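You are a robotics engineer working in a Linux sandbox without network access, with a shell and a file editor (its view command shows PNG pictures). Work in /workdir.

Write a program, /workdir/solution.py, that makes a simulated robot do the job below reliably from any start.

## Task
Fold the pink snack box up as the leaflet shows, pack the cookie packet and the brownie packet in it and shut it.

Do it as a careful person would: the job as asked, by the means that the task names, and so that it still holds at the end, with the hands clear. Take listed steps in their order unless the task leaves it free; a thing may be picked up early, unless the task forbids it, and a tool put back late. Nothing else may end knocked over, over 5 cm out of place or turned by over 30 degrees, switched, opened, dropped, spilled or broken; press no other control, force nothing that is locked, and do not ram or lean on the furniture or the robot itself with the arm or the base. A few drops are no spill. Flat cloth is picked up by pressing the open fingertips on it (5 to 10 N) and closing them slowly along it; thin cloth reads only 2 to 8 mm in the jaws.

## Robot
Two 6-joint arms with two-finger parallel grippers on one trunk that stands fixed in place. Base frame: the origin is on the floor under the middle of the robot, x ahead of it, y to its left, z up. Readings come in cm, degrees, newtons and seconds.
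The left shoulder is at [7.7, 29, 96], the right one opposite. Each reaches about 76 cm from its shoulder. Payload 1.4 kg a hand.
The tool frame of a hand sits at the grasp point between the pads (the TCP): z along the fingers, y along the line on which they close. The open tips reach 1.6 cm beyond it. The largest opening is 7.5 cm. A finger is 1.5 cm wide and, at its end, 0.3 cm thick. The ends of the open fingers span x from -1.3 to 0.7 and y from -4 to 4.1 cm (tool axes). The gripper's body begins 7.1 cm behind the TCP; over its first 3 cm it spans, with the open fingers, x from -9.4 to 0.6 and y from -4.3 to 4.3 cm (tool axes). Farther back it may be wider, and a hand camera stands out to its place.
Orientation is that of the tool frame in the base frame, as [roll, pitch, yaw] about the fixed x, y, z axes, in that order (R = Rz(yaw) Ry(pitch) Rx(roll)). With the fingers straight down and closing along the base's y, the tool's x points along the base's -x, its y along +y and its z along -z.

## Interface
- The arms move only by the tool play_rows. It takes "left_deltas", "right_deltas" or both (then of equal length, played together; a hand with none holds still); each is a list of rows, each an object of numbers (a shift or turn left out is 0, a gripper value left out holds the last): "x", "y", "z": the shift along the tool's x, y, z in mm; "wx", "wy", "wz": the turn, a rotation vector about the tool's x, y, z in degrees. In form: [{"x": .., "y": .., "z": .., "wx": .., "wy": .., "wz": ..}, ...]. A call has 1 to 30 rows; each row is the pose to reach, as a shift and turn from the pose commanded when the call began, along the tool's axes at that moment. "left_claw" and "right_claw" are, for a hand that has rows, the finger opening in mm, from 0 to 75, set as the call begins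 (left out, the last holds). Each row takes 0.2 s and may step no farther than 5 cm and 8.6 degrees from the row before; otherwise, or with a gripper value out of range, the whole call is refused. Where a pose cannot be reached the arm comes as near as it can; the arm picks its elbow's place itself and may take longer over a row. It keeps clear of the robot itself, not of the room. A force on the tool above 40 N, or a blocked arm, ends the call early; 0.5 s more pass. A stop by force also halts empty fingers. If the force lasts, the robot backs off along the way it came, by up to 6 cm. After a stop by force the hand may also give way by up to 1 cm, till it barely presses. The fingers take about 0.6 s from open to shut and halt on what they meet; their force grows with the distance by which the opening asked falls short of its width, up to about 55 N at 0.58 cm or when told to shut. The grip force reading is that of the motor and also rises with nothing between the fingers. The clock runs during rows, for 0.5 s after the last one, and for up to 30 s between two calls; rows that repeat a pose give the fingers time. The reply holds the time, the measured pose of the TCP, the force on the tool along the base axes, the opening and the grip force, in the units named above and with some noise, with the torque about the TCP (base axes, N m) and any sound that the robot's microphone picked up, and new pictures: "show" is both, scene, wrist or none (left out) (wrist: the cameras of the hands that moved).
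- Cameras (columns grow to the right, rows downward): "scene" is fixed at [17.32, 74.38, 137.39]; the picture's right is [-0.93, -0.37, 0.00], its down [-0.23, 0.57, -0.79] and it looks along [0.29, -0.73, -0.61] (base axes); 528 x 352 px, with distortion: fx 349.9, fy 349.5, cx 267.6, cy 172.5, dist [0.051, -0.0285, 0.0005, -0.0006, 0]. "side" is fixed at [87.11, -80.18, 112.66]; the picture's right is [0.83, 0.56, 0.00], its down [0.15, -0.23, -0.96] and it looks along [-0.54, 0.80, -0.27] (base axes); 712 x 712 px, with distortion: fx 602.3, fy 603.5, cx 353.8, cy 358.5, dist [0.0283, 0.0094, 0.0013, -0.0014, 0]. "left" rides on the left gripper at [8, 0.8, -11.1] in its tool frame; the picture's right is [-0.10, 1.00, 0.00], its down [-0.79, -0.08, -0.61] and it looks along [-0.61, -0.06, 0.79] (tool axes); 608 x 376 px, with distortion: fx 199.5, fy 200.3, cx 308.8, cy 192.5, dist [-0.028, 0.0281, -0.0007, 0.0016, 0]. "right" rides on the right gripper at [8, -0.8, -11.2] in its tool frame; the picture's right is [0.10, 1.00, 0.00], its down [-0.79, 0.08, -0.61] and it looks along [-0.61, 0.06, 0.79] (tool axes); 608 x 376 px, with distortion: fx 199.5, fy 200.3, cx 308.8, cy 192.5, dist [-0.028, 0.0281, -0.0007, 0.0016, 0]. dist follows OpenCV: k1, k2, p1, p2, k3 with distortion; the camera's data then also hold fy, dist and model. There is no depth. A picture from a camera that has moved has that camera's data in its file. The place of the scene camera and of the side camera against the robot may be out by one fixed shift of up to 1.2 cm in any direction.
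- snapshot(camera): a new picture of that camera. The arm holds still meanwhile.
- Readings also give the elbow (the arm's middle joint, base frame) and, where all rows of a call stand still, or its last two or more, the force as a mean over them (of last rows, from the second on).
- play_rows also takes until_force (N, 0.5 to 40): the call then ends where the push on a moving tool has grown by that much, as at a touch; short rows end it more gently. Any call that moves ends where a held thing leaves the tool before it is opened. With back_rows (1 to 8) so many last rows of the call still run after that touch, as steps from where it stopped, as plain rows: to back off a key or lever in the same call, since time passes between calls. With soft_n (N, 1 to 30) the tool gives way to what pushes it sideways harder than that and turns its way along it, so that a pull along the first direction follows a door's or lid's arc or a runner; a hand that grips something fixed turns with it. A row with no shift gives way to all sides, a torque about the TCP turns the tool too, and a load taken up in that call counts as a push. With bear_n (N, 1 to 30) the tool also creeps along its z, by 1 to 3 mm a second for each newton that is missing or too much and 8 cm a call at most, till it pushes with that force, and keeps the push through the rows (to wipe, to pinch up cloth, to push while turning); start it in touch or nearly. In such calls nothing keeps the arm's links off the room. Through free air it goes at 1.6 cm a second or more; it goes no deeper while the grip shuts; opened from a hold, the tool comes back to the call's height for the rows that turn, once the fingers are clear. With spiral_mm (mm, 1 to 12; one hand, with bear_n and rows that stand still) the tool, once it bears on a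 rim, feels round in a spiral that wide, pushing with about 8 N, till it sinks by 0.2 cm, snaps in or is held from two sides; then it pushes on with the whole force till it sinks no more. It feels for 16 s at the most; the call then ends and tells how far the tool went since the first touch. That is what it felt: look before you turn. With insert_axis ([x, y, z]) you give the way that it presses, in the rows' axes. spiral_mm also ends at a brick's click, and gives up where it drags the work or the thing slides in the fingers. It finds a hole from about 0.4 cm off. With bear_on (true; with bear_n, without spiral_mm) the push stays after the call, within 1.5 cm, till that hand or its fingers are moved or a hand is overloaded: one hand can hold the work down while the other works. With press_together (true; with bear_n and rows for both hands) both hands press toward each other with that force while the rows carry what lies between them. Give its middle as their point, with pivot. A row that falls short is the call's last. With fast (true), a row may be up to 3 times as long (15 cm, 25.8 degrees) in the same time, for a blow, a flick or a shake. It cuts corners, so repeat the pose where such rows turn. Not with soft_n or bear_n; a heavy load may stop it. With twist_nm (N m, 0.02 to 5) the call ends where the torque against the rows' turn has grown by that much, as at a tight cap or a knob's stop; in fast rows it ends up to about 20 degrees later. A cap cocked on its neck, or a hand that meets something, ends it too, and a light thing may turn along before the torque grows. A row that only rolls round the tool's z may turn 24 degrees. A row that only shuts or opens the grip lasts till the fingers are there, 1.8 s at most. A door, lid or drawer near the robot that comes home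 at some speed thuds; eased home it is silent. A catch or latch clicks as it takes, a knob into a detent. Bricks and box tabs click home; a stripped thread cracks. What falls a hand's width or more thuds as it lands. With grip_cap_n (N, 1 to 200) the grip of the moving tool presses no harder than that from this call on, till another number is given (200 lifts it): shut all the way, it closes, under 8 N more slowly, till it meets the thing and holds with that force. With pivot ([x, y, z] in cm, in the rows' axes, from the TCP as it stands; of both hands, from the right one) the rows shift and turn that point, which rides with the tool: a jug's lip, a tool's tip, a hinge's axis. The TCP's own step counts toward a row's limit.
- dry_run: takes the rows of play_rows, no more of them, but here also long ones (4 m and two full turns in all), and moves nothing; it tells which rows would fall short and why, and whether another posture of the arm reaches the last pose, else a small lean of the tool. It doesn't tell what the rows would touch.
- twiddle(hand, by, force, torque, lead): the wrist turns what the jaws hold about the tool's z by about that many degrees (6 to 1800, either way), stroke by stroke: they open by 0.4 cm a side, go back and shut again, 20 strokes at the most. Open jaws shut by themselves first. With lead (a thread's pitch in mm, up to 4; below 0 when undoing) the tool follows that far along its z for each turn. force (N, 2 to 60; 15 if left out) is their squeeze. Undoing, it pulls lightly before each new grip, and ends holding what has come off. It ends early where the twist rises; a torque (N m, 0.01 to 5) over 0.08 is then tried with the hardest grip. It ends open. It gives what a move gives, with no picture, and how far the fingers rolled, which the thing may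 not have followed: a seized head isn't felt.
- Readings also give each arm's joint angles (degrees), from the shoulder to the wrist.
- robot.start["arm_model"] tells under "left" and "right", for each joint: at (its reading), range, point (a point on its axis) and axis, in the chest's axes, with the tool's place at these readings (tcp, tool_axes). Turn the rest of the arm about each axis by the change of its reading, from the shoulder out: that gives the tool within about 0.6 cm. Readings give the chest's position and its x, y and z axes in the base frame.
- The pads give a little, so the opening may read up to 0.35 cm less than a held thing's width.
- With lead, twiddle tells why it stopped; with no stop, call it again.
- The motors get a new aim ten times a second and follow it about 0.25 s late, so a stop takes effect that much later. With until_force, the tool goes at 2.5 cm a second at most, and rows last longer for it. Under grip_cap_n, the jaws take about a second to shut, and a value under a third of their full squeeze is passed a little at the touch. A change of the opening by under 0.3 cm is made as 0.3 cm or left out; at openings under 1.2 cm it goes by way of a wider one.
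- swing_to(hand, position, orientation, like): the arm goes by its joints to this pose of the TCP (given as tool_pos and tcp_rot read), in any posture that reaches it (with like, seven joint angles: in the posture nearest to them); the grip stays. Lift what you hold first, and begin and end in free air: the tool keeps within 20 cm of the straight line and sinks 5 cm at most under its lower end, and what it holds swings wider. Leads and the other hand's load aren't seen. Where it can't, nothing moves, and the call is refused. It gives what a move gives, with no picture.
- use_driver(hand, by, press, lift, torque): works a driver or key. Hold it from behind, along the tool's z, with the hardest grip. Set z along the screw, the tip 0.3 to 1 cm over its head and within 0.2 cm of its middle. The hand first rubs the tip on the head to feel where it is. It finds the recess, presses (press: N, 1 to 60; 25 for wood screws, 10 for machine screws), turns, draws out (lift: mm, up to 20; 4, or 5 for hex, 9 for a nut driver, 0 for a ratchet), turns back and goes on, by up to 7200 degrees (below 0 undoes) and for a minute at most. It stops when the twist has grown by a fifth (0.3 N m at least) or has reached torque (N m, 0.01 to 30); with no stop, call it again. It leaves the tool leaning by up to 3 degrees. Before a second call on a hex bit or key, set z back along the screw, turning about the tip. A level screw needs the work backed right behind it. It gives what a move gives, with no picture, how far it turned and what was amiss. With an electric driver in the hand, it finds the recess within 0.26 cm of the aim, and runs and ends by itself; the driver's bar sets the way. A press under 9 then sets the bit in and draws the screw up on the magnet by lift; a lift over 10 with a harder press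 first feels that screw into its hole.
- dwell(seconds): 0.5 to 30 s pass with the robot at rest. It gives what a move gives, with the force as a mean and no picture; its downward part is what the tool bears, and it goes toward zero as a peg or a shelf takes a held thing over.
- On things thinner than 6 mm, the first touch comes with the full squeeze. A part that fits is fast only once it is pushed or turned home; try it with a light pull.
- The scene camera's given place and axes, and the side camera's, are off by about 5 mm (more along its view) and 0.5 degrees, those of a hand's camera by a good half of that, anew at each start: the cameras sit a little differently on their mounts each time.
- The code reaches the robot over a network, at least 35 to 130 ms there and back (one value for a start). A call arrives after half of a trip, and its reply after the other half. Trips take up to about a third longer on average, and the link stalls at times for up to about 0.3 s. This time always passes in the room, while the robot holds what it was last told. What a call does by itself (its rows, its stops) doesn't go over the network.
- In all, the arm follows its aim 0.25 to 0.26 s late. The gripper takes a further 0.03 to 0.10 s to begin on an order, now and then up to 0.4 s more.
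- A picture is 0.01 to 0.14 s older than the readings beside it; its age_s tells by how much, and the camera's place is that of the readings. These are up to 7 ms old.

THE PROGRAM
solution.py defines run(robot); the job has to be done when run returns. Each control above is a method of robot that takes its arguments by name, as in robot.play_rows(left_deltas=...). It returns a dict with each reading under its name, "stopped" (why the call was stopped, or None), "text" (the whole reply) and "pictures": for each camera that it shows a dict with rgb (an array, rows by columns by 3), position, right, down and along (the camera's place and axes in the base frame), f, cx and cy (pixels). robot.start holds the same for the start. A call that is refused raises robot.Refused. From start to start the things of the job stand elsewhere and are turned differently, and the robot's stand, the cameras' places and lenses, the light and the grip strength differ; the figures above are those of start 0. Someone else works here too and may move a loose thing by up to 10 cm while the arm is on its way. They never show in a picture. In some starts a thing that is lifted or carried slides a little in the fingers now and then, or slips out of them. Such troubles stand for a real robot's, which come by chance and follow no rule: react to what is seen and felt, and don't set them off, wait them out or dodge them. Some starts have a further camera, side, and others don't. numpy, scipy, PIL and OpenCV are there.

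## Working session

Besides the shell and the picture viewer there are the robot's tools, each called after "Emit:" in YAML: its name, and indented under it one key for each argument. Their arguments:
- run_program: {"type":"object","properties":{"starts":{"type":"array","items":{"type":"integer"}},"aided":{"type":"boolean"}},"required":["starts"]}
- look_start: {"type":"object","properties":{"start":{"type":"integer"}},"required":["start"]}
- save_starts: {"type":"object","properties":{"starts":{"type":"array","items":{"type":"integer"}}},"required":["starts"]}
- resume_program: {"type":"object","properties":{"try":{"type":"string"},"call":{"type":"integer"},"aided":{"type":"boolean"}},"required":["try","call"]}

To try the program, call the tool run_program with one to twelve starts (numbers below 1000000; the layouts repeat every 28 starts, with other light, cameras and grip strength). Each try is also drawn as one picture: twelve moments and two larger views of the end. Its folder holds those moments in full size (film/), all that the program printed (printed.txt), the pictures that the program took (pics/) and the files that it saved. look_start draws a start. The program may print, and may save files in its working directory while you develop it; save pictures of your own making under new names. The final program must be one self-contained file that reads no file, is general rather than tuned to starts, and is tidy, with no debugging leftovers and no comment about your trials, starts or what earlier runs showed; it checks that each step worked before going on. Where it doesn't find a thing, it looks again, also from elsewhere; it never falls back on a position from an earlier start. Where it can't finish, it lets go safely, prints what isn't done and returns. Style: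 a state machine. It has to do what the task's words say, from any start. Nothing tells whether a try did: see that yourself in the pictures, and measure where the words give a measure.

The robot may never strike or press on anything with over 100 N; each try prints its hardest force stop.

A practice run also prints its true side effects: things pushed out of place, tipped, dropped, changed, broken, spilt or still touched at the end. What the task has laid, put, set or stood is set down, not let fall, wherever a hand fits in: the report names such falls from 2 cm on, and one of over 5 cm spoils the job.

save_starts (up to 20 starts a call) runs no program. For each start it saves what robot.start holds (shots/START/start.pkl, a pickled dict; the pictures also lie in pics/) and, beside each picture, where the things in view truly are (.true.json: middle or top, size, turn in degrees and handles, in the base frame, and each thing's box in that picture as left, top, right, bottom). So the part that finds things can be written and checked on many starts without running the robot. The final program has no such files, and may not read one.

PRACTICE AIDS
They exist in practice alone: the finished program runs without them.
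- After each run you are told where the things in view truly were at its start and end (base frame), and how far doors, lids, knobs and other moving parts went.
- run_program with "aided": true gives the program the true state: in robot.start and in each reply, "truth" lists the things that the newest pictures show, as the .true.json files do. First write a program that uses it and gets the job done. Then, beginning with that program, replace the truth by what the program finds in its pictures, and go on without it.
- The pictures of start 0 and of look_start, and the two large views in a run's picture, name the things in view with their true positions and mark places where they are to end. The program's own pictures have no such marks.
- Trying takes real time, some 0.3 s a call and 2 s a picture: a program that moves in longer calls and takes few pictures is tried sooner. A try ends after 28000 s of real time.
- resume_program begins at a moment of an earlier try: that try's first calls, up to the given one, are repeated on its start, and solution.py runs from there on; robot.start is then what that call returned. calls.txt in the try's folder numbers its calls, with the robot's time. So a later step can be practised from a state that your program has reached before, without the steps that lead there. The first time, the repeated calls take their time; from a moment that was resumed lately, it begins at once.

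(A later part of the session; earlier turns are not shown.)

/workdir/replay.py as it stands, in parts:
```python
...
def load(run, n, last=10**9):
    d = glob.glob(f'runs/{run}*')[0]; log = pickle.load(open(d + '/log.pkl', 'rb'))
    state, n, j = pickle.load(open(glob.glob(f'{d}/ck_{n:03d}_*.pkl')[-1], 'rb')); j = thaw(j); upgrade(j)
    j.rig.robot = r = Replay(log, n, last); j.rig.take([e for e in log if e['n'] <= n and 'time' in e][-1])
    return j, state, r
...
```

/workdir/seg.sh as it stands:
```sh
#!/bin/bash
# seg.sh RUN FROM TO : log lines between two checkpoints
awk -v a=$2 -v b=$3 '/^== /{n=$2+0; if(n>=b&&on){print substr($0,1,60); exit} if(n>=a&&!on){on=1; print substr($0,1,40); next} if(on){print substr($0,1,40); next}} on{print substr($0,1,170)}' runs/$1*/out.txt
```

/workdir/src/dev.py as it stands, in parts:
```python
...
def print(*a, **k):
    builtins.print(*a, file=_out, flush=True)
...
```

```bash
cd /workdir; cat > t52.py <<'E'
import pickle, glob, re, sys
d,a,b=sys.argv[1],int(sys.argv[2]),int(sys.argv[3])
L=pickle.load(open(glob.glob('runs/'+d+'*')[0]+'/log.pkl','rb'))
N=['front wall','back wall','right front ear','right back ear','right outer wall','right wall top','right inner wall']
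for e in L:
    if a<=e['n']<=b:
        t={x['name'][15:]:x for x in e.get('truth') or []}
        print(e['n'],' '.join(f"{t[k]['now']:6.1f}" if k in t else '     -' for k in N), e.get('right_grip_force'), e.get('right_gripper_width'), 'click' if 'click' in e['text'] else '')
E
python3 t52.py 040_start113 184 217; echo; ./seg.sh 040_start117 205 260 | grep -E "roll|lock|shut|carried|click" | head -40
```

```text
184   91.9   90.8   97.8   91.7   82.7    4.3    3.8 39.6 0.0 
185   92.0      -   97.8   91.7   90.6   15.5   12.7 0.1 2.48 
186   92.0      -   97.8   93.3   90.6   41.3   13.8 0.1 4.19 
187   92.0   90.6   97.8   92.3   90.5   64.3   16.4 0.3 5.28 
188   91.8   90.6   97.8   91.8   90.3   66.1   41.0 0.1 5.58 
189   91.6   90.6   97.8   91.8   89.3   72.5   63.0 0.6 4.69 
190   91.6   90.6   95.7   91.8   89.2   72.8   78.7 0.9 3.61 
191   91.6   90.6   89.6   89.6   90.0   69.4  110.6 16.6 0.89 
192   91.6   90.6   89.6   89.6   90.0   69.2  110.8 34.3 0.85 
193   91.6   90.6   89.6   89.6   90.0   69.1  110.9 34.2 0.85 
194   91.6   90.6   89.6   89.6   90.0   69.1  111.0 34.2 0.85 
195   91.7   90.4   89.5   89.5   88.9   63.6  102.7 1.3 1.78 
196   91.7   90.4   89.5   89.5   88.9   63.5  102.7 1.6 1.78 
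197   91.7   90.4   89.5   89.5   88.9   63.1  102.7 1.8 1.78 
198   91.7   90.4   89.8   89.8   90.3   63.9  115.9 50.8 0.84 
199   91.7   90.3   89.7   89.7   90.2   66.1  113.8 9.3 0.92 
200   91.7   90.3   89.7   89.7   90.2   66.1  113.8 23.8 0.87 
201   91.7   90.3   89.7   89.7   89.4   62.6  103.5 0.4 1.78 
202   88.0   90.3   89.5   89.6   88.8   62.0  103.2 1.9 1.8 
203   88.2   90.3   89.5   89.5   88.8   61.5  103.2 2.1 1.81 
204   88.7   90.2   89.7   89.7   90.2   65.0  114.9 51.2 0.82 
205   88.8   90.2   89.6   89.6   90.0   69.1  110.9 4.7 0.96 
206   88.8   90.2   89.8   89.8   90.3   68.9  111.2 21.5 0.89 
207   88.7   90.1   89.5   89.5   89.1   60.1  107.4 0.9 1.81 
208   91.7   90.1   89.5   89.5   89.2   59.9  107.9 1.2 1.81 
209   91.8   90.1   89.5   89.5   89.2   59.8  107.8 1.2 1.81 
210   91.7   90.1   89.9   89.9   90.5   60.2  119.4 51.1 0.82 
211   91.7   90.1   89.9   90.0   90.5   60.8  118.7 10.4 0.97 
212   91.7   90.1   89.9   89.9   90.4   61.0  118.6 21.3 0.89 
213   91.8   90.1   89.9   89.9   89.7   60.7  109.0 0.8 1.8 
214   90.1   90.0   89.5   89.8   89.1   59.0  107.2 2.0 1.81 
215   90.5   90.0   89.5   89.6   89.0   58.5  107.2 1.6 1.81 
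216   91.1   90.0   89.8   89.8   90.4   62.2  117.4 48.9 0.84 
217   91.3   90.0   89.8   89.8   90.3   70.5  109.6 12.9 0.92 

216 carried l -8.5,-9.4,3.8 F -0,-1,2 w 0.2 F=-4 efL=83 box=42.9,19.5,-112,t18,z80.0
218 carried l -8.3,-9.1,4.0 F -1,0,0 w 0.2 F=0 efL=85 box=43.2,19.3,-112,t11,z78.7
219 carried l -9.8,-9.0,3.7 F -1,-0,1 w 0.2 wR=1 efL=59 box=43.1,18.9,-113,t10,z78.8
261 shut r 4.2,-5.6,5.6 F -1,3,-2 w 0.23 F=90 B=91 box=44.2,18.8,-113
```

```bash
cd /workdir; for s in 117 127 131; do n=$(grep -m1 -oP "^== \K\d+(?= .*-> lock_side)" runs/040_start$s/out.txt); echo $s; python3 t52.py 040_start$s $((n-4)) $((n+16)); done
```

```text
117
353   89.4   89.9   93.3   91.3   90.3   65.3   12.8 0.3 5.3 
354   89.4   89.6   93.3   91.2   84.0   93.6   13.4 0.3 5.58 
355   89.4   89.5   93.2   91.2   86.6   87.5   40.7 0.3 4.6 
356   89.3   89.5   89.5   89.5   88.5   98.4   47.9 0.7 3.67 
357   89.3   89.5   89.5   89.5   88.9   96.3   63.7 15.4 1.95 
358   89.2   89.3   90.0   90.0   90.5   71.9   99.3 49.4 1.25 
359   89.2   89.2   89.5   89.5   89.2   73.1   99.0 9.0 1.4 
360   89.2   89.2   89.6   89.6   90.0   70.0  110.1 21.1 0.9 
361   89.2   88.9   89.5   89.5   88.6   71.6   93.9 1.4 1.79 
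362   91.6   88.9   89.5   89.5   88.7   72.7   93.3 1.1 1.79 
363   91.6   88.9   89.5   89.5   88.7   72.7   92.9 0.9 1.83 
364   91.7   88.9   89.6   89.6   90.0   69.5  110.6 50.3 0.86 
365   91.7   88.9   89.6   89.6   90.0   69.2  110.8 11.0 0.94 
366   91.7   88.9   89.6   89.6   90.0   69.3  110.8 23.7 0.9 
367   91.7   88.9   89.6   89.6   89.0   69.5   95.1 0.4 1.79 
368   88.2   88.9   89.4   89.4   88.5   70.1   94.2 1.0 1.79 
369   88.2   88.9   89.4   89.4   88.5   70.1   93.7 1.5 1.79 
370   88.1   88.8   89.6   89.6   90.0   68.3  111.6 40.0 0.86 
371   88.1   88.8   89.5   89.5   89.6   81.7   98.7 6.7 0.97 click
372   88.1   88.8   89.5   89.5   89.6   81.8   98.7 28.2 0.9 
373   88.1   88.8   89.5   89.5   89.5   81.6   97.6 0.1 2.57 
127
183   90.5   87.9   94.2   91.8   90.5   61.5   12.5 0.4 5.28 
184   90.5   87.9   94.1   90.7   85.1   94.4   12.5 1.0 5.58 
185   90.5   87.9   93.8   90.6   85.4   87.7   32.9 0.2 4.68 
186   90.5   87.9   89.5   89.7   88.4   98.4   41.3 1.2 3.6 
187   90.5   87.9   89.5   89.6   88.9   97.7   61.8 15.7 1.84 
188   90.4   87.9   89.6   89.6   89.8   82.6   82.4 58.1 1.52 
189   90.4   87.9   89.5   89.6   88.7   84.8   80.4 9.6 1.66 
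190   90.4   87.9   89.5   89.6   89.2   82.5   83.3 21.9 1.6 
191   90.5   87.9   89.5   89.4   88.7   84.0   81.5 7.7 1.68 
192   91.5   87.9   89.5   89.4   88.7   83.8   81.9 7.2 1.66 
193   91.5   87.9   89.5   89.4   88.7   83.7   82.0 6.6 1.66 
194   91.5   87.9   89.5   89.5   89.1   75.9   94.4 54.0 1.32 
195   91.5   87.9   89.5   89.5   89.1   75.0   95.7 12.7 1.4 
196   91.5   87.9   89.5   89.5   89.2   74.1   97.3 22.6 1.32 
197   91.5   87.9   89.5   89.5   89.1   73.9   90.5 0.6 1.84 
198   87.6   87.8   89.4   89.4   88.8   79.2   89.0 1.7 1.6 
199   88.1   87.8   89.4   89.4   88.7   80.3   86.8 1.6 1.64 
200   88.2   87.7   89.6   89.6   89.9   70.1  109.9 58.0 0.86 
201   88.2   87.8   89.5   89.5   89.6   82.2   98.2 5.7 0.96 click
202   88.2   87.8   89.5   89.5   89.6   82.3   98.2 28.2 0.88 
203   88.2   87.9   89.5   89.5   89.5   82.0   97.1 0.0 2.58 
131
181   90.6   82.7   95.0   91.3   90.5   62.5   13.1 0.2 5.29 
182   90.5   84.3   94.9   89.1   87.2   91.2   14.1 0.6 5.59 
183   90.5   84.9   94.7   89.4   87.6   93.0   33.9 0.1 4.69 
184   90.5   85.4   89.5   89.8   88.4   96.0   49.9 1.0 3.61 
185   90.4   85.9   89.5   89.4   88.8   92.6   69.0 17.2 1.79 
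186   90.4   85.9   89.5   89.5   89.2   83.9   81.3 49.9 1.54 
187   90.4   85.9   89.5   89.5   88.7   84.5   80.9 8.4 1.61 
188   90.4   85.9   89.5   89.5   88.7   83.4   82.5 22.1 1.54 
189   90.4   85.9   89.5   89.4   88.7   84.4   80.9 5.0 1.7 
190   91.5   85.9   89.5   89.4   88.7   84.2   81.2 4.7 1.7 
191   91.5   85.9   89.5   89.4   88.7   84.2   81.2 5.2 1.7 
192   91.5   85.9   89.5   89.4   88.9   78.6   90.0 44.0 1.43 
193   91.5   85.9   89.5   89.4   88.9   77.9   91.0 11.6 1.45 
194   91.5   85.9   89.5   89.4   88.9   77.2   92.2 22.4 1.4 
195   91.5   85.9   89.5   89.4   88.9   76.9   91.3 1.0 1.82 
196   88.9   85.9   89.5   89.4   88.6   77.8   87.2 2.4 1.84 
197   88.5   85.9   89.4   89.4   88.6   77.8   87.0 2.4 1.84 
198   88.6   85.9   89.6   89.6   89.9   70.2  109.8 50.4 0.87 
199   88.3   87.1   89.5   89.5   89.6   80.7   99.7 6.9 0.99 click
200   88.3   87.2   89.5   89.5   89.6   80.8   99.6 27.0 0.92 
201   88.4   87.7   89.5   89.5   89.5   80.6   98.5 0.1 2.62 
```

```bash
cd /workdir; grep -h "squared r" runs/03[89]_*/out.txt runs/040_*/out.txt | grep -oP "lid=\d+" | sort | uniq -c; sed -n 1184,1526p src/job.py
```

```text
      1 lid=2
      5 lid=3
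     14 lid=4
      9 lid=5
      2 lid=6
    def through(self, **angles):
        """States that lead from the present one to these angles."""
        end = self.imagine(**angles)
        return [self.world.x + s * (end - self.world.x) for s in span(0, 1, 8 / max(np.abs(end - self.world.x).max(), 8))[1:]]

    def hand_at(self, side, x):
        """The balls of a gripping arm in this state of the box."""
        return arm_balls(side, self.world.frames(x)[NAMES.index(self.grips[side])] @ self.grip_pose(side), 0.3)

    def pinch_poses(self, name, G, states, others, opening):
        k, frames = NAMES.index(name), [self.world.frames(x) for x in states]
        poses = [(F[k] @ G, 0.3, F, other) for F, other in zip(frames, others)]
        return poses[::-1] + [(frames[0][k] @ G @ pose(None, (0, 0, -d)), opening, frames[0], others[0]) for d in (0, 5)]

    def turn_flaps(self, *legs):
        """Turn the gripped flaps to each set of angles, and hold them there for so many seconds."""
        grips = {side: self.grip_pose(side) for side in self.grips}
        for angles, seconds in legs:
            self.carry(self.through(**angles), speed=8, turn=35, grips=grips)
            if seconds:
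                self.wait(seconds)

    def fold_wings(self):
        """Both hands take the lid's wings by their faces and turn them far beyond square, one after the other."""
        self.world.expect(2.5, **{n: self.world.angle(n) for n in ('lid', 'tuck', 'wingL', 'wingR')})
        self.park('right')
        for side in BASE:
            name, options = 'wing' + side[0].upper(), []
            for tops in itertools.product(WING_BENDS, WING_BENDS if self.grips else WING_BENDS[:1]):
                bends = [{**WING_ASIDE, n: top} for n, top in zip(WING_ASIDE, tops)]
                states = [self.world.x] + [self.imagine(**angles) for angles in (*bends, {**WING_ASIDE, name: 90}, WING_RESTS)]
                others = [self.hand_at(OTHER[side], x) + (0, 0, 0, 1.6) if self.grips else FAR_AWAY for x in states]
                for G, _, v, lean in self.pinches(name, (3.7,), (19.0, 20.2), range(30, 67, 6)):
                    cost = lean / 200 + v / 20 + sum(((WING_BENDS[0] - top) / 14) ** 2 for top in tops)
                    options.append((cost, self.pinch_poses(name, G, states, others, PINCH_OPENING), (G, bends)))
            G, bends = self.choose(side, options)[0]
            self.take(side, name, G)
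        print(bends)  #D
        self.turn_flaps(*((angles, 18) for angles in bends), (WING_RESTS, 0))
        self.let_go('left', 'right')
        self.world.expect(4.0, **WING_RESTS)
        self.world.loosen(0.5, 2)
        return 'crease_wings'

    def crease_wings(self):
        """Both hands roll the wings on and squeeze them against the lid, so that they spring back to square."""
        rig, rolls = self.rig, {}
        for side in BASE:
            name, options = 'wing' + side[0].upper(), []
            for v, tilt, camera in itertools.product((17.5, 19.0), range(-20, -66, -9), (-1, 1)):
                roll = Roll(name, v, tilt, camera, 0)
                poses = self.roll_poses(roll, (self.world.angle(name) - 15, 100, 175), 2)
                poses.insert(0, (poses[0][0].back(3), *poses[0][1:]))
                if side == 'left':
                    poses.append((*poses[-1][:2], self.frames(wingL=175, tuck=TUCK_BEND)))
                options.append((-tilt / 100, poses, roll))
            rolls[side] = self.choose(side, options)[0]
        print(rolls)  #D
        before = lambda roll: self.rolling(roll, self.world.angle(roll.flap) - 12)
        for side, roll in rolls.items():
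            step, opening = before(roll)
            rig.travel(side, step.back(3), opening)
        self.look('left', 'right', shift=5)
        if min(map(self.world.angle, WING_ASIDE)) < WING_READY and self.visits['fold_wings'] < 2:
            return 'fold_wings'
        rig.move({side: before(roll)[0] for side, roll in rolls.items()}, speed=4)
        for side in rolls:
            rig.settle(side, 0.2)
        self.roll_over(rolls, WING_KEYS, 1.5)
        self.world.expect(2.0, wingL=175, wingR=175)
        self.grips = dict.fromkeys(BASE, 'lid')
        self.wait(2)
        need(all(arm.opening > 0.3 for arm in rig.arms.values()), 'a wing has not been squeezed')
        self.unroll('right', rolls['right'])
        self.roll = rolls['left']
        return 'fold_tuck'

    def unroll(self, side, roll):
        """Let a squeezed wing spring back, and take the hand away."""
        step, opening = self.rolling(roll, 130)
        self.rig.insist({side: step}, claws={side: opening}, speed=4, grip_cap_n=200)
        step = self.rolling(roll, 80)[0].moved(1.5 * self.world.frames()[NAMES.index('lid')][:3, 2])
        self.rig.insist({side: step}, claws={side: WIDE_OPENING}, speed=4)
        self.let_go(side, opening=WIDE_OPENING, back=3.5)
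        brief(self.rig, side, 'unrolled')  #D
        self.world.expect(5.0, **{roll.flap: 95})
        self.world.loosen(0.4, 1.5)

    def fold_tuck(self):
        """The left hand holds the lid while the right hand turns the tuck flap over."""
        rig, options, k = self.rig, [], NAMES.index('lid')
        for first, last in itertools.product((25, 15, 5), (0, -8, -15)):
            states = [self.imagine(lid=first + s * (last - first), tuck=s * TUCK_BEND) for s in (0, 0.35, 0.7, 1)]
            others = [self.hand_at('left', x) for x in states]
            cost = max(rig.trouble('left', F[k] @ self.grip_pose('left'), 0.3, F, FAR_AWAY) for F in map(self.world.frames, states))
            for G, _, _, _ in self.pinches('tuck', (3.8,), (-3, 0, 3), range(0, 61, 12)):
                options.append((cost + first / 100 - last / 30, self.pinch_poses('tuck', G, states, others, TUCK_OPENING), (G, first, last)))
        G, first, last = self.choose('right', options)[0]
        print('tuck', G[:3, 2:].T, first, last)  #D
        self.carry(self.through(lid=first))
        self.world.expect(3.0, lid=first - 2)
        self.world.loosen(0.4, 1.5)
        self.survey('right', ('tuck', 'lid', 'front'))
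        self.take('right', 'tuck', G, TUCK_OPENING)
        self.turn_flaps(({'lid': last, 'tuck': TUCK_BEND}, 1), ({'lid': 8, 'tuck': TUCK_REST}, 0))
        self.let_go('right')
        self.unroll('left', self.roll)
        self.world.expect(4.0, lid=5, tuck=TUCK_REST)
        self.survey('left', ('front', 'outerL', 'wingL'))
        return 'lower_lid'

    # ------------------------------------------------------------ closing
    def hold_ridge(self, states, force):
        """Hold the box down by the top of its left wall, with the fingers leaning away from the lid."""
        frames, options = [self.world.frames(x) for x in states], []
        for v, lean, tilt, camera in itertools.product((-2, 0), (32, 40, 48), (-15, 0, 15, 30), (-1, 1)):
            R = rot((1, 0, 0), tilt) @ aim((sin(lean), 0, -cos(lean)), (0, camera, 0))
            step = self.step((-8.7, v, WALL + CARD), R, lowest(R))
            options.append((lean / 30 + abs(tilt) / 40, [(step.moved(0.2 * UP).pushing(-force * UP), 0, frames)], step))
        step = self.choose('left', options)[0]
        held = inv(self.world.box()) @ step.T
        self.rig.travel('left', step.moved(2.5 * UP), 0)
        self.look('left')
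        self.press('left', Step(self.world.box() @ held, at=step.at), force, 1.2)

    def closing(self, lid, tuck):
        """The box with its lid so far shut; the side walls push the wings in on the way."""
        return self.imagine(lid=lid, tuck=tuck)

    def lower_lid(self):
        """Push the lid down so far that it stays half shut, with its wings inside."""
        rig, first, tuck = self.rig, self.world.angle('lid') - 7, self.world.angle('tuck')
        self.hold_ridge([self.closing(a, tuck) for a in span(first + 7, 85, 10)], 14)
        push = self.pusher('right', Push(('lid',), (4.0, 20.5), lambda a: self.closing(a, tuck), 1.5), span(first, LID_BEND, 45))
        start = push(first, first)[0]
        rig.travel('right', start.back(ENTRY), 0)
        rig.move({'right': start}, speed=7)
        rig.move({'right': push(first, LID_BEND)}, speed=6, rest=5)
        brief(rig, 'right', 'down')  #D
        rig.move({'right': push(LID_BEND, 38)}, speed=7)
        brief(rig, 'right', 'off')  #D
        self.survey('right', ('tuck', 'wingR', 'front'), self.expect_lid(50, tuck), 0.55)
        print('lid seen', round(self.world.angle('lid')), round(self.world.angle('tuck')))  #D
        return 'check_lid' if self.world.angle('lid') > LID_SHUT else 'tuck_in'

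    def expect_lid(self, lid, tuck):
        """Expect the lid and its tuck flap at these angles; gives the other ways that they may have come to rest."""
        rest = max(tuck if lid < 80 else 0, 65)
        self.world.expect(5.0, lid=lid, tuck=tuck)
        self.world.expect(3.0, wingL=self.world.angle('wingL'), wingR=self.world.angle('wingR'))
        self.world.loosen(0.3, 1.5)
        return [self.closing(a, b) for a, b in ((91, 89), (76, 97), (72, rest), (50, rest), (25, rest), (5, rest))]

    def straddle(self, R, place, lid, tuck, opening, force=0.0):
        """The step with the near fingertip on the tuck flap and the far one over the lid, which it follows."""
        frames, R = self.world.frames(self.closing(lid, tuck)), self.level() @ R
        flap, top = frames[NAMES.index('tuck')], frames[NAMES.index('lid')]
        near = -np.sign(R[:, 1] @ self.level()[:, 1])
        at = (0.7 * np.clip(R[:, 0] @ flap[:3, 2] / 0.15, -1, 1), near * opening / 2, 1.6)
        return placed(apply(flap, (place, 23.45 + TUCK_TOUCH, 0)), R, np.array(at), force * flap[:3, 2] + np.interp(lid, (48, 58), (0, 2.8)) * top[:3, 2] * (force > 0))

    def tuck_in(self):
        """Lead the tuck flap in behind the front wall with one finger and press the lid home with the other."""
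        rig, lid, tuck = self.rig, self.world.angle('lid'), self.world.angle('tuck')
        start = min(lid, 54)
        way = [(lid, tuck - 25, 0), (lid, tuck, 0)] + [(a, b, 0.07 * (b - tuck + 7)) for a, b in (
            ((lid + start) / 2 + 1, 85), (start + 3, 104), (58, TUCK_LEAD), (68, TUCK_LEAD), (76, TUCK_LEAD - 5))]

        def pressing(R, place, angle, force):
            frames, R = self.world.frames(self.closing(angle, 90)), self.level() @ R
            top, far = frames[NAMES.index('lid')], np.sign(R[:, 1] @ self.level()[:, 1])
            at = (0.7 * np.clip(R[:, 0] @ top[:3, 2] / 0.15, -1, 1), far * PRESS_OPENING / 2, 1.6)
            return placed(apply(top, (place, 23.45 - TUCK_TOUCH, 0)), R, np.array(at), force * top[:3, 2])
        options = []
        for dip, lean, camera, place in itertools.product((58, 66, 50), (0, 12, 24), (-1, 1), (0.5, 3)):
            R = rot((1, 0, 0), 90 - dip) @ aim((-sin(lean), 0, -cos(lean)), (camera, 0, 0))
            poses = [(self.straddle(R, place, a, b, LEAD_OPENING, f), LEAD_OPENING, self.world.frames(self.closing(a, b))) for a, b, f in way[::2]]
            poses.append((pressing(R, place, 90, 5), PRESS_OPENING, self.world.frames(self.closing(90, 90))))
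            options.append((abs(dip - 58) / 25 + lean / 40 + place / 20, poses, (R, place)))
        R, place = self.choose('right', options)[0]
        print('lead', R[:, 2], R[:, 0], place)  #D
        lead = lambda a, b, force: self.straddle(R, place, a, b, LEAD_OPENING, force)
        rig.travel('right', lead(*way[0]).back(2), LEAD_OPENING)
        self.look('right')
        rig.move({'right': lead(*way[0])}, speed=4)
        rig.settle('right', 0.15)
        for key in way[1:]:
            rig.move({'right': lead(*key)}, speed=3)
            brief(rig, 'right', f'lead {key[0]:.0f} {key[1]:.0f}')  #D
        for angle, force in ((78, 2.5), (85, 3.5), (92, 6)):
            rig.insist({'right': pressing(R, place, angle, force)}, claws={'right': PRESS_OPENING}, speed=3)
            brief(rig, 'right', f'lid {angle}')  #D
        self.wait(5)
        rig.move({'right': [pressing(R, place, a, 0) for a in (88, 70)]}, speed=4)
        self.wait(1)
        brief(rig, 'right', 'off')  #D
        self.world.suppose(self.closing(91, 89))
        return 'check_lid'

    def check_lid(self):
        """Take the hands off and look across the box from both sides, where a lid ajar would show against the table."""
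        others, shut = self.expect_lid(91, 89), self.frames(lid=91, tuck=89)
        ajar = apply(self.frames(lid=80)[NAMES.index('lid')], [(u, 23.45, 0) for u in np.linspace(-7.5, 7.5, 7)])
        with self.supposing(self.closing(78, 90)):
            for side in ('right', 'left'):
                if self.rig.arms[side].goal.force.any():
                    self.unpress(side)
                self.vantage(side, ajar + 0.5 * UP, lambda eye: first_hit(shut, eye, ajar)[0] < 0)
        need(self.look('left', 'right', otherwise=others, least=0.55) > 0, 'too little of the box shows')
        print('lid seen', round(self.world.angle('lid')), round(self.world.angle('tuck')))  #D
        return 'finish' if self.world.angle('lid') > LID_SHUT else 'lower_lid'

    def finish(self):
        self.park('left', 'right')
        self.wait(10)  #D
        return None

    # ------------------------------------------------------------ after a setback
    def withdraw(self):
        """Let go of the box and take both hands away from it."""
        rig = self.rig
        rig.insist({side: arm.goal.pushing(ORIGIN) for side, arm in rig.arms.items()})
        for side, arm in rig.arms.items():
            if self.grips.get(side, 'lid') != 'lid':
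                self.let_go(side)
            elif not len(arm.load) and rig.room(arm.balls(), self.world.frames(), FAR_AWAY).min() < 1.5:
                self.let_go(side, opening=max(arm.opening, WIDE_OPENING) * (arm.opening > 0.1))
        self.grips = {}
        self.world.level()
        self.park(*BASE)

    def take_stock(self):
        """Let go, look at the box afresh and go on with the first thing that is still to be done."""
        world = self.world
        self.withdraw()
        if not self.rig.table:
            return 'begin'
        worked = ('lid', 'tuck', 'wing') if len(self.locked) == 2 else ('front', 'back', 'ear', 'outer')
        loose = [n for n in HINGES if n not in self.fixed() and (n.startswith(worked) or abs(world.angle(n)) > 8)]
        world.expect(10.0, **{n: min(world.angle(n), 95) for n in loose})
        world.loosen(2.0, 6)
        fallen = lambda: [self.imagine(**{'outer' + S: angle, 'top' + S: 0, 'inner' + S: 0}) for S in 'LR' for angle in (0, 42)
                          if S not in self.locked and world.angle('outer' + S) > 55]
        if self.look('scene', otherwise=fallen(), least=0, shift=np.inf) < 0.6:
            world.loosen(2.0, 6)
            self.look('scene', otherwise=[world.hunt(self.views, 30, 90)], least=0, shift=np.inf)
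        for side in ('right', 'left'):
            if not len(self.rig.arms[side].load):
                world.expect(5.0, **{n: world.angle(n) for n in loose})
                world.loosen(0.5, 2)
                self.survey(side, ('base', 'front', 'back'), fallen(), 0.55)
                self.park(side)
        return self.next_step()

    def next_step(self):
        angle = self.world.angle
        print('stock', {n: round(angle(n)) for n in HINGES if abs(angle(n)) > 5})  #D
        if self.cargo:
            return 'put_snack'
        if len(self.locked) == 2:
            wings = min(map(angle, WING_ASIDE))
            if angle('lid') > 30:
                return 'check_lid' if angle('lid') > LID_SHUT else 'lower_lid'
            return 'place_box' if wings < WING_READY else 'crease_wings' if min(wings, angle('tuck') + 35) < 80 else 'lower_lid'
        if self.locked:
            self.take_side('right', [self.rolled(-1)])
            self.hold('right')
            return 'fold_side'
        if angle('back') < 45:
            return 'place_blank' if max(angle('ear_fL'), angle('ear_fR')) > 35 else 'lift_ear'
        return 'set_back' if angle('back') < 82 and max(angle('ear_bL'), angle('ear_bR')) < 45 else 'take_front'

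    def give_up(self):
        """Set down what is held, take the hands away and say what is left to do."""
        angle = self.world.angle
        left = {'the walls are not folded up and locked': len(self.locked) < 2,
                **{f'the {n} packet is not in the box': n not in self.packed for n in SNACKS},
                'the lid is not shut': angle('lid') < LID_SHUT}
        print('Not done:', '; '.join(what for what, undone in left.items() if undone) or 'the last check')
        with contextlib.suppress(Setback, self.rig.robot.Refused):
            if self.cargo:
                self.rig.travel(self.cargo.side, self.cargo.source.moved(6 * UP))
                self.set_down(self.cargo.side, self.cargo.source)
            self.withdraw()
        return None

    def advance(self, state):
        """Carry out one state and give the next. A setback leads to taking stock, too many of them to giving up."""
        self.visits[state] += 1
        if self.visits[state] > MOST_VISITS.get(state, 4):
            return 'give_up'
        try:
            return getattr(self, state)()
        except Exception as why:
            if not isinstance(why, (Setback, self.rig.robot.Refused)): import traceback; print(traceback.format_exc())  #D
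            print(f'Setback in {state}: {why}')
            self.visits[state] += 2 * (state == 'take_stock')
            return 'take_stock'


MOST_VISITS = {'shove_blank': 12, 'take_stock': 12, 'fold_side': 6, 'take_snack': 12, 'put_snack': 7, 'place_box': 7, 'fold_ears': 8, 'place_blank': 6, 'lift_ear': 6}
LID_SHUT = 86.0
FLAT_YAW, WALL_YAW, LID_YAW = (-108, 0), (-99, 0.4), (-90, 0.55)
LID_BEND = 80.0
TUCK_LEAD = 115.0
TUCK_TOUCH = 2.5
LEAD_OPENING = 3.4
PRESS_OPENING = 5.5
EAR_OPENING = 5.0
EAR_REST = 62.0
EAR_DONE = 80.0
FLAP_POINTS = ((-12, 1.5), (-15.5, 1.5), (-17.5, 1.5))
WALL_OPENING = 3.6
TUCK_OPENING = 4.6
SCOOP_OPENING = 4.5
WIDE_OPENING = 6.5
SAG = 4.0
ENTRY = 5.0
BLANK_MIDDLE, BLANK_RADIUS = 5j, 13.0
LIFT_TIP = 17.0
LOW_TIP = 8.0
BACK_BEND = 172.0
FORK_BEND = 118.0
PROP_TIP = 11.0
ROLL = 10.0
WING_BENDS = (134, 128, 122, 116)
WING_ASIDE = {'wingL': 43.0, 'wingR': 15.0}
WING_RESTS = {'wingL': 72.0, 'wingR': 72.0}
TUCK_BEND = 108.0
WING_READY = 62.0
TUCK_REST = 62.0
SNACK_GRIP = 4.0
PAD = np.array([0.0, 0.0, 1.1])
LOCKED = {'outer': 90, 'top': 84, 'inner': 96, 'ear_f': 90, 'ear_b': 90}
SIGN = {'R': 1, 'L': -1}
SIDE = {'right': 1, 'left': -1}
CAMERAS = ('scene', 'left', 'right')
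FAR_AWAY = np.array([[0.0, 0.0, 0.0, 1.0]])
PARK = {'left': pose(aim(heading(0, 80), heading(0, 170)), (31, 42, 97)),
        'right': pose(aim(heading(15, 80), heading(15, 170)), (31, -26, 97))}
PUSH_AXES = hands(range(0, 360, 22), (12, 25, 40, 55), 30) + hands(range(0, 360, 45), (70,), 30)
WALL_KEYS = (25, 50, 75, 100, 122, 140)
WING_KEYS = (82, 100, 122, 140)
```

```bash
cd /workdir; ./seg.sh 040_start130 311 407 | cut -c1-190
```

```text
== 311 t781 c201 -> fold_tuck B=90 ebR=9
tuck [[-0.41 -0.91  0.  ]
 [-3.   27.25  0.13]] 25 -8
312 carried l -5.6,3.7,12.2 F -1,1,-0 w 0.62 B=92 lid=20 co=40.2,8.7,77.6,93,t2 br=39.9,15.4,77.6,97,t2 box=39.3,12.0,-87,t2,z76.4
314 look  r 0.90 n134 d -0.8,1.6,0.9 wL=175/172 
316 look  r 1.00 n55 d -0.7,1.6,1.1 wL=175/172 
321 round r -2.8,-0.1,19.7 F 0,-0,0 w 4.6 B=91 lid=19 co=40.2,8.7,77.7,94,t2 br=39.8,15.4,77.6,97,t2 box=39.3,12.1,-87,t2,z76.4
322 shut r -3.1,0.3,20.1 F 0,-0,0 w 0.2 co=40.1,8.7,77.7,94,t2 br=39.8,15.4,77.7,97,t2 box=39.3,12.0,-87,t2,z76.5
323 look  r 0.98 n53 d -0.4,1.5,1.7 wL=175/172 
324 carried l -5.7,6.9,12.6 F -1,0,1 w 0.62 B=90 lid=3 tuck=101 co=40.0,8.6,78.1,94,t7 br=39.7,15.3,78.2,97,t7 box=39.1,12.0,-87,t7,z77.1
324 carried r -3.0,4.4,17.2 F -0,1,-1 w 0.2 
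326 carried l -5.8,5.0,12.7 F -0,1,1 w 0.62 lid=8 tuck=57 co=40.1,8.6,77.5,93,t1 br=39.8,15.4,77.6,97,t1 box=39.3,12.0,-87,t1,z76.3
326 carried r -3.0,1.5,19.1 F -0,1,0 w 0.2 
332 unrolled l -11.6,0.5,12.4 F -1,0,-0 w 6.55 lid=7 tuck=54 wL=104 co=40.4,8.5,77.3,91 br=40.3,15.2,77.3,95 box=39.7,11.9,-89
334 look  l 0.78 n121 d -0.4,1.1,1.7  
== 335 t823 c209 -> lower_lid F=90 B=90 
337 look  l 0.87 n177 d -0.1,1.1,1.5  
340 press l -9.0,0.1,5.4 F 1,0,-14 w 0.0 
344 down r 3.9,-2.0,8.3 F -1,-1,-2 w 0.0 lid=72 wL=103
345 off r 3.8,1.1,13.0 F 1,0,0 w 0.0 lid=39
347 look  r 0.80 n137 d -0.3,1.4,1.4 lid=43/39 
lid seen 43 54
== 348 t889 c263 -> tuck_in F=90 B=91 li
lead [ 0.    0.53 -0.85] [1. 0. 0.] 3
350 look  r 0.79 n92 d -0.0,1.4,1.3  
353 lead 43 54 r 2.6,-4.1,15.0 F 0,1,-2 w 3.39 lid=40 tuck=56
354 lead 44 85 r 2.7,-4.3,12.8 F 0,3,-2 w 3.39 B=89 lid=49 tuck=78
355 lead 46 104 r 2.7,-3.9,12.2 F 0,5,-3 w 3.43 B=88 lid=51 tuck=93
356 lead 58 115 r 2.7,-5.0,9.7 F 0,5,-4 w 3.43 lid=65 tuck=97 co=40.4,8.5,77.3,92
357 lead 68 115 r 2.7,-5.4,7.8 F -0,6,-4 w 3.43 lid=70 tuck=98 co=40.5,8.5,77.3,92
358 lead 76 110 r 2.8,-5.3,7.6 F -1,6,-7 w 3.47 F=91 tuck=100
359 lid 78 r 2.6,-2.1,9.1 F 0,-1,-4 w 5.5 F=90 lid=67 tuck=96 box=39.8,11.9,-89
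360 lid 85 r 2.6,-2.2,8.9 F -0,1,-8 w 5.54 lid=66 tuck=98 box=39.7,11.9,-89
361 lid 92 r 2.7,-2.1,8.8 F -1,2,-12 w 5.58 F=91
364 off r 2.8,-1.8,10.0 F 0,-1,-1 w 5.54 lid=61 tuck=97 box=39.8,11.9,-88
== 364 t921 c266 -> check_lid F=91 lid=6
365 STOP stopped in row 5 (right hand): the held thing left the tool; the commanded pose is now the measured one
371 look  l+r 0.76 n216 d 0.2,1.3,1.1 tuck=50/56 wL=106/103 
lid seen 44 50
== 372 t961 c361 -> lower_lid F=91 B=91 
374 look  l 0.80 n191 d 0.1,1.3,1.1  
376 press l -8.8,-2.2,5.2 F -1,0,-12 w 0.0 
379 down r 4.2,-2.4,7.4 F -0,-0,-1 w 0.0 lid=78
380 off r 4.1,1.4,13.4 F -1,-0,-1 w 0.0 F=90 lid=44
382 look  r 0.92 n138 d -0.0,1.3,0.8 tuck=60/56 
lid seen 48 60
== 383 t1017 c400 -> tuck_in F=90 B=91 l
lead [ 0.    0.53 -0.85] [1. 0. 0.] 0.5
385 look  r 0.71 n136 d 0.1,1.3,0.8 tuck=60/56 
388 lead 48 60 r 0.4,-5.0,13.3 F 0,1,-1 w 3.39 B=90 lid=48 tuck=60
389 lead 49 85 r 0.5,-5.1,11.8 F -0,3,-2 w 3.39 lid=53 tuck=73
390 lead 51 104 r 0.4,-4.9,10.7 F 0,4,-2 w 3.43 lid=58 tuck=91
391 lead 58 115 r 0.4,-5.3,8.9 F -0,5,-3 w 3.43 lid=67 tuck=97 br=39.9,15.0,77.3,97
392 lead 68 115 r 0.4,-5.5,7.7 F -1,5,-4 w 3.43 lid=70 co=40.3,8.2,77.3,93 br=40.0,15.0,77.3,97 box=39.5,11.6,-87
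393 lead 76 110 r 0.5,-5.5,7.6 F -1,5,-7 w 3.47 F=91 tuck=98
394 lid 78 r 0.3,-2.2,9.1 F 0,-1,-4 w 5.5 F=90 lid=67 tuck=95 tL=85
395 lid 85 r 0.3,-2.3,8.9 F -1,1,-8 w 5.54 tuck=96
396 lid 92 r 0.5,-2.2,8.8 F -1,2,-12 w 5.58 F=91 tuck=97
399 off r 0.4,-1.8,9.9 F 0,-1,-1 w 5.54 lid=61 tuck=98 wR=98 iL=94 box=39.5,11.7,-87
== 399 t1045 c401 -> check_lid F=91 lid=
400 STOP stopped in row 4 (right hand): the held thing left the tool; the commanded pose is now the measured one
406 look  l+r 0.82 n246 d 0.2,1.3,1.8 tuck=51/57 wL=107/103 
lid seen 49 51
== 407 t1085 c434 -> lower_lid F=91 B=91 lid=44 tuck=57 tR=8
```

```bash
cd /workdir; grep -h " lead 4\| lead 5\| lead 6\| lead 76\| lid 78\| lid 92\|^lead\|lid seen" runs/040_start{117,132,138,127,136,137,124,133,131}/out.txt | cut -c1-110 | head -120; ls runs/040_start130 | tr '\n' ' ' | cut -c1-1500
```

```text
lid seen 43 61
lead [ 0.    0.53 -0.85] [1. 0. 0.] 0.5
560 lead 43 61 r 0.4,-4.1,14.2 F 0,1,-1 w 3.39 lid=41 tuck=62
561 lead 44 85 r 0.5,-4.4,12.6 F 0,2,-2 w 3.39 B=90 lid=47 tuck=81
562 lead 46 104 r 0.4,-4.2,11.7 F -0,4,-2 w 3.43 B=89 lid=50 tuck=96
563 lead 58 115 r 0.4,-5.1,8.8 F 0,4,-2 w 3.43 lid=66 tuck=104
564 lead 68 115 r 0.3,-5.5,7.2 F 0,5,-2 w 3.43 lid=74
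565 lead 76 110 r 0.3,-5.8,5.5 F 0,4,-1 w 3.43 lid=82 tuck=100
566 lid 78 r 0.3,-1.8,8.6 F 0,-3,-2 w 5.5 F=87 tuck=94 co=39.6,13.1,77.3,-85
568 lid 92 r 0.3,-3.0,5.3 F 0,-1,-6 w 5.58 F=89 lid=91 tuck=88 co=39.7,13.1,77.3,-85
lid seen 96 80
lid seen 41 59
lead [ 0.    0.53 -0.85] [1. 0. 0.] 0.5
347 lead 41 59 r 0.3,-3.8,14.9 F 0,1,-1 w 3.41 lid=38 tuck=58 box=39.2,8.9,-80
348 lead 42 85 r 0.4,-3.8,13.4 F 0,3,-3 w 3.41 B=90 lid=43 tuck=80
349 lead 44 104 r 0.3,-3.5,12.6 F 0,4,-3 w 3.41 B=89 lid=45 tuck=97 br=39.2,12.0,77.3,102
350 lead 58 115 r 0.3,-5.2,9.1 F -0,5,-4 w 3.42 lid=64 tuck=101
351 lead 68 115 r 0.2,-5.6,7.4 F 0,5,-3 w 3.43 lid=73 tuck=102
352 lead 76 110 r 0.2,-5.8,5.5 F 0,4,-2 w 3.43 lid=82 tuck=99
353 lid 78 r 0.1,-3.1,7.3 F 0,-1,-1 w 5.54 lid=81 tuck=96
355 lid 92 r 0.2,-3.5,5.3 F 0,0,-6 w 5.56 lid=91 tuck=88 iR=96
lid seen 85 107
lid seen 86 114
lid seen 85 104
lid seen 86 114
lid seen 84 112
lid seen 93 79
lid seen 94 80
lid seen 46 57
lead [ 0.    0.53 -0.85] [1. 0. 0.] 0.5
396 lead 46 57 r 0.4,-4.7,13.9 F 0,1,-1 w 3.4 lid=44 tuck=60
397 lead 47 85 r 0.5,-4.7,12.0 F 0,2,-2 w 3.4 B=90 lid=51 tuck=82
398 lead 49 104 r 0.5,-4.5,11.1 F -0,4,-2 w 3.42 B=89 lid=54 tuck=98
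399 lead 58 115 r 0.4,-5.3,8.5 F -0,4,-2 w 3.44 lid=68 tuck=103 br=39.0,17.1,77.3,105
400 lead 68 115 r 0.4,-5.6,6.8 F -0,4,-1 w 3.44 lid=76 tuck=102
401 lead 76 110 r 0.4,-5.8,5.5 F -0,4,-2 w 3.46 lid=83 tuck=98 co=40.8,11.0,77.3,-72 box=39.5,14.3,-78
402 lid 78 r 0.5,-3.0,7.2 F -0,-1,-1 w 5.45 tuck=95
404 lid 92 r 0.6,-3.4,5.3 F -0,1,-6 w 5.47 iL=94
lid seen 95 80
lid seen 45 56
lead [ 0.    0.53 -0.85] [1. 0. 0.] 0.5
371 lead 45 56 r 0.1,-4.5,14.1 F 0,1,-1 w 3.4 lid=44 tuck=55 br=42.2,9.7,77.3,99
372 lead 46 85 r 0.4,-4.5,12.3 F 0,2,-2 w 3.42 B=89 lid=52 tuck=74
373 lead 48 104 r 0.4,-4.2,11.8 F -0,5,-3 w 3.42 B=88 lid=54 tuck=86
374 lead 58 115 r 0.4,-5.3,9.1 F -0,5,-3 w 3.42 lid=68 tuck=92 co=42.5,3.3,77.3,97
375 lead 68 115 r 0.6,-5.6,7.7 F -1,6,-4 w 3.44 lid=71 tuck=94 box=41.9,6.5,-83
376 lead 76 110 r 0.6,-5.5,7.5 F -2,8,-9 w 3.48 F=91 lid=70 tuck=95
377 lid 78 r -0.0,-2.2,9.1 F 0,-0,-5 w 5.52 F=90 lid=68
379 lid 92 r 0.1,-2.2,8.6 F -1,3,-13 w 5.6 lid=68
lid seen 37 52
lid seen 49 52
lead [ 0.    0.53 -0.85] [1. 0. 0.] 0.5
409 lead 49 52 r 0.4,-5.3,13.2 F -0,1,-1 w 3.4 lid=47 tuck=57
410 lead 50 85 r 0.6,-5.5,11.2 F -0,3,-2 w 3.4 B=90 lid=54 tuck=74 br=40.8,8.4,77.3,107
411 lead 52 104 r 0.6,-5.1,10.4 F -0,5,-3 w 3.42 B=89 lid=58 tuck=90
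412 lead 58 115 r 0.6,-5.3,8.8 F 0,5,-3 w 3.42 lid=65 tuck=98 co=42.0,2.1,77.3,105
413 lead 68 115 r 0.7,-5.6,7.6 F -0,6,-4 w 3.42 lid=70 tuck=99
414 lead 76 110 r 0.6,-5.5,7.5 F -1,9,-9 w 3.44 F=91
415 lid 78 r 0.2,-2.3,9.0 F 0,0,-5 w 5.4 F=90 lid=66 tuck=97
417 lid 92 r 0.3,-2.3,8.6 F -1,6,-15 w 5.52 lid=67
lid seen 50 55
lead [ 0.    0.53 -0.85] [1. 0. 0.] 0.5
455 lead 50 55 r 0.4,-5.4,12.7 F 0,0,0 w 3.4 lid=48 tuck=62
456 lead 51 85 r 0.5,-5.6,10.8 F 0,2,-1 w 3.4 lid=55 tuck=78
457 lead 53 104 r 0.5,-5.1,10.0 F 0,4,-2 w 3.42 lid=58 tuck=94
458 lead 58 115 r 0.5,-5.2,8.6 F 0,4,-1 w 3.42 lid=64 tuck=102
459 lead 68 115 r 0.5,-5.5,6.9 F 0,4,-1 w 3.44 lid=73 tuck=104 co=38.1,0.9,77.3,95
460 lead 76 110 r 0.5,-5.6,5.8 F 0,4,-2 w 3.44 lid=80 tuck=101
461 lid 78 r 0.7,-2.9,7.4 F -0,-1,-2 w 5.48 tuck=98
463 lid 92 r 0.8,-3.4,5.3 F -0,0,-6 w 5.48 lid=92 tuck=88
lid seen 92 83
lid seen 43 59
lead [ 0.    0.53 -0.85] [1. 0. 0.] 0.5
355 lead 43 59 r 0.5,-4.3,14.3 F 0,1,-1 w 3.4 lid=41 tuck=60 br=41.8,9.5,77.3,-78
356 lead 44 85 r 0.6,-4.2,12.8 F -0,2,-2 w 3.4 B=90 lid=46 tuck=83
357 lead 46 104 r 0.6,-3.7,12.2 F -0,4,-3 w 3.42 B=89 lid=47 tuck=100 co=42.9,3.3,77.3,-80
358 lead 58 115 r 0.6,-4.5,9.2 F -0,3,-2 w 3.44 lid=57 tuck=113
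359 lead 68 115 r 0.6,-4.6,8.0 F -0,3,-3 w 3.44 lid=64 tuck=117 box=41.7,6.6,-82
360 lead 76 110 r 0.6,-5.0,6.5 F -0,3,-3 w 3.44 lid=74 tuck=116
361 lid 78 r 0.4,-2.0,8.9 F -0,-2,-4 w 5.44 F=89 lid=68 tuck=100
363 lid 92 r 0.5,-2.0,8.7 F -1,4,-13 w 5.38 F=90 tuck=101
lid seen 49 64
lead [ 0.    0.53 -0.85] [1. 0. 0.] 0.5
400 lead 49 64 r 0.6,-5.2,12.6 F 0,0,-0 w 3.4 lid=47 tuck=71
401 lead 50 85 r 0.6,-5.4,11.1 F 0,2,-1 w 3.4 lid=52 tuck=84
402 lead 52 104 r 0.5,-5.0,10.1 F 0,3,-1 w 3.4 B=90 lid=56 tuck=100
403 lead 58 115 r 0.5,-5.0,8.8 F 0,3,-2 w 3.42 lid=60 tuck=108 co=42.3,0.7,77.3,-67
404 lead 68 115 r 0.5,-5.0,7.6 F 0,3,-2 w 3.44 lid=66 tuck=114
405 lead 76 110 r 0.5,-5.1,6.2 F 0,3,-2 w 3.46 lid=75 tuck=116 br=40.0,6.4,77.3,-65
406 lid 78 r 0.4,-2.7,7.8 F -0,-2,-2 w 5.46 lid=76 tuck=100 co=42.4,0.7,77.3,-67
408 lid 92 r 0.6,-3.5,5.2 F -0,0,-6 w 5.48 lid=91 tuck=88
lid seen 95 80
lid seen 49 39
lead [ 0.    0.53 -0.85] [1. 0. 0.] 0.5
348 lead 49 39 r 0.4,-5.3,13.7 F 0,0,-0 w 3.39 lid=46 tuck=55 box=41.2,6.0,-83
349 lead 50 85 r 0.5,-5.3,10.9 F 0,2,-2 w 3.42 B=90 lid=54 tuck=84
350 lead 52 104 r 0.5,-4.8,10.3 F 0,4,-2 w 3.42 lid=56 tuck=100
351 lead 58 115 r 0.5,-4.7,9.0 F 0,4,-2 w 3.42 lid=62 tuck=111 co=41.9,2.8,77.3,-82 box=41.3,6.0,-83
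352 lead 68 115 r 0.5,-5.0,7.4 F 0,5,-2 w 3.42 lid=71 tuck=113
353 lead 76 110 r 0.4,-4.9,6.1 F 0,4,-2 w 3.48 lid=76 tuck=117 box=41.3,6.1,-83
354 lid 78 r 0.4,-2.6,7.8 F 0,-2,-2 w 5.55 tuck=99
356 lid 92 r 0.4,-3.2,5.4 F 0,-0,-6 w 5.58 lid=91 tuck=88 box=41.3,6.1,-83
lid seen 87 87
lid seen 43 59
lead [ 0.    0.53 -0.85] [1. 0. 0.] 3
363 lead 43 59 r 2.9,-4.3,14.5 F 0,1,-1 w 3.4 lid=41 tuck=61
364 lead 44 85 r 3.0,-4.4,12.8 F 0,3,-2 w 3.4 B=90 lid=46 tuck=81
365 lead 46 104 r 3.0,-3.9,12.3 F 0,5,-3 w 3.42 lid=48 tuck=96
366 lead 58 115 r 2.9,-4.8,9.9 F 0,5,-4 w 3.42 lid=56 tuck=104
367 lead 68 115 r 2.9,-5.2,7.6 F 0,4,-3 w 3.4 lid=69 tuck=107
368 lead 76 110 r 2.9,-5.6,6.2 F 0,4,-3 w 3.42 lid=78 tuck=101
369 lid 78 r 2.8,-1.9,8.9 F -0,-2,-3 w 5.47 F=89 lid=77 tuck=97 tL=89 iL=90 co=40.1,9.1,77.3,-86
371 lid 92 r 2.8,-2.1,8.8 F -1,3,-12 w 5.43 tuck=98
lid seen 79 136
lid seen 79 139
lead [ 0.    0.53 -0.85] [1. 0. 0.] 0.5
399 lead 67 85 r 0.9,-7.3,7.8 F -1,-1,1 w 3.4 lid=91
400 lead 57 104 r 1.1,-4.8,9.9 F -1,-1,1 w 3.4 
401 lead 58 115 r 0.6,-3.7,9.4 F 0,-2,2 w 3.4 
402 lead 68 115 r 0.4,-5.3,7.5 F 1,-1,0 w 3.4 
calls.txt ck_000_calibrate.key ck_000_calibrate.pkl ck_000_find_blank.key ck_000_find_blank.pkl ck_017_map_table.key ck_017_map_table.pkl ck_019_lift_ear.key ck_019_lift_ear.pkl ck_040_place_blank.key ck_040_place_blank.pkl ck_051_prop_lid.key ck_051_prop_lid.pkl ck_061_raise_front.key ck_061_raise_front.pkl ck_070_raise_back.key ck_070_raise_back.pkl ck_082_set_back.key ck_082_set_back.pkl ck_095_take_front.key ck_095_take_front.pkl ck_105_fold_ears.key ck_105_fold_ears.pkl ck_122_hand_over.key ck_122_hand_over.pkl ck_132_fold_ears.key ck_132_fold_ears.pkl ck_149_square_back.key ck_149_square_back.pkl ck_153_fold_side.key ck_153_fold_side.pkl ck_184_lock_side.key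 ck_184_lock_side.pkl ck_193_fold_side.key ck_193_fold_side.pkl ck_210_lock_side.key ck_210_lock_side.pkl ck_219_place_box.key ck_219_place_box.pkl ck_229_take_snack.key ck_229_take_snack.pkl ck_240_put_snack.key ck_240_put_snack.pkl ck_250_take_snack.key ck_250_take_snack.pkl ck_261_put_snack.key ck_261_put_snack.pkl ck_272_fold_wings.key ck_272_fold_wings.pkl ck_272_place_box.key ck_272_place_box.pkl ck_272_take_snack.key ck_272_take_snack.pkl ck_295_crease_wings.key ck_295_crease_wings.pkl ck_311_fold_tuck.key ck_311_fold_tuck.pkl ck_335_lower_lid.key ck_335_lower_lid.pkl ck_348_tuck_in.key ck_348_tuck_in.pkl ck_364_check_lid.key ck_364_check_lid.pkl ck_372_lower_lid.key ck_372_lower_lid.pkl ck_383_tuck_in.key ck_383_tuck_in.pkl ck_399_check_lid.key ck_399_check_lid.pkl ck_407_lower_lid.key ck_407_lower_lid.pkl ck
```

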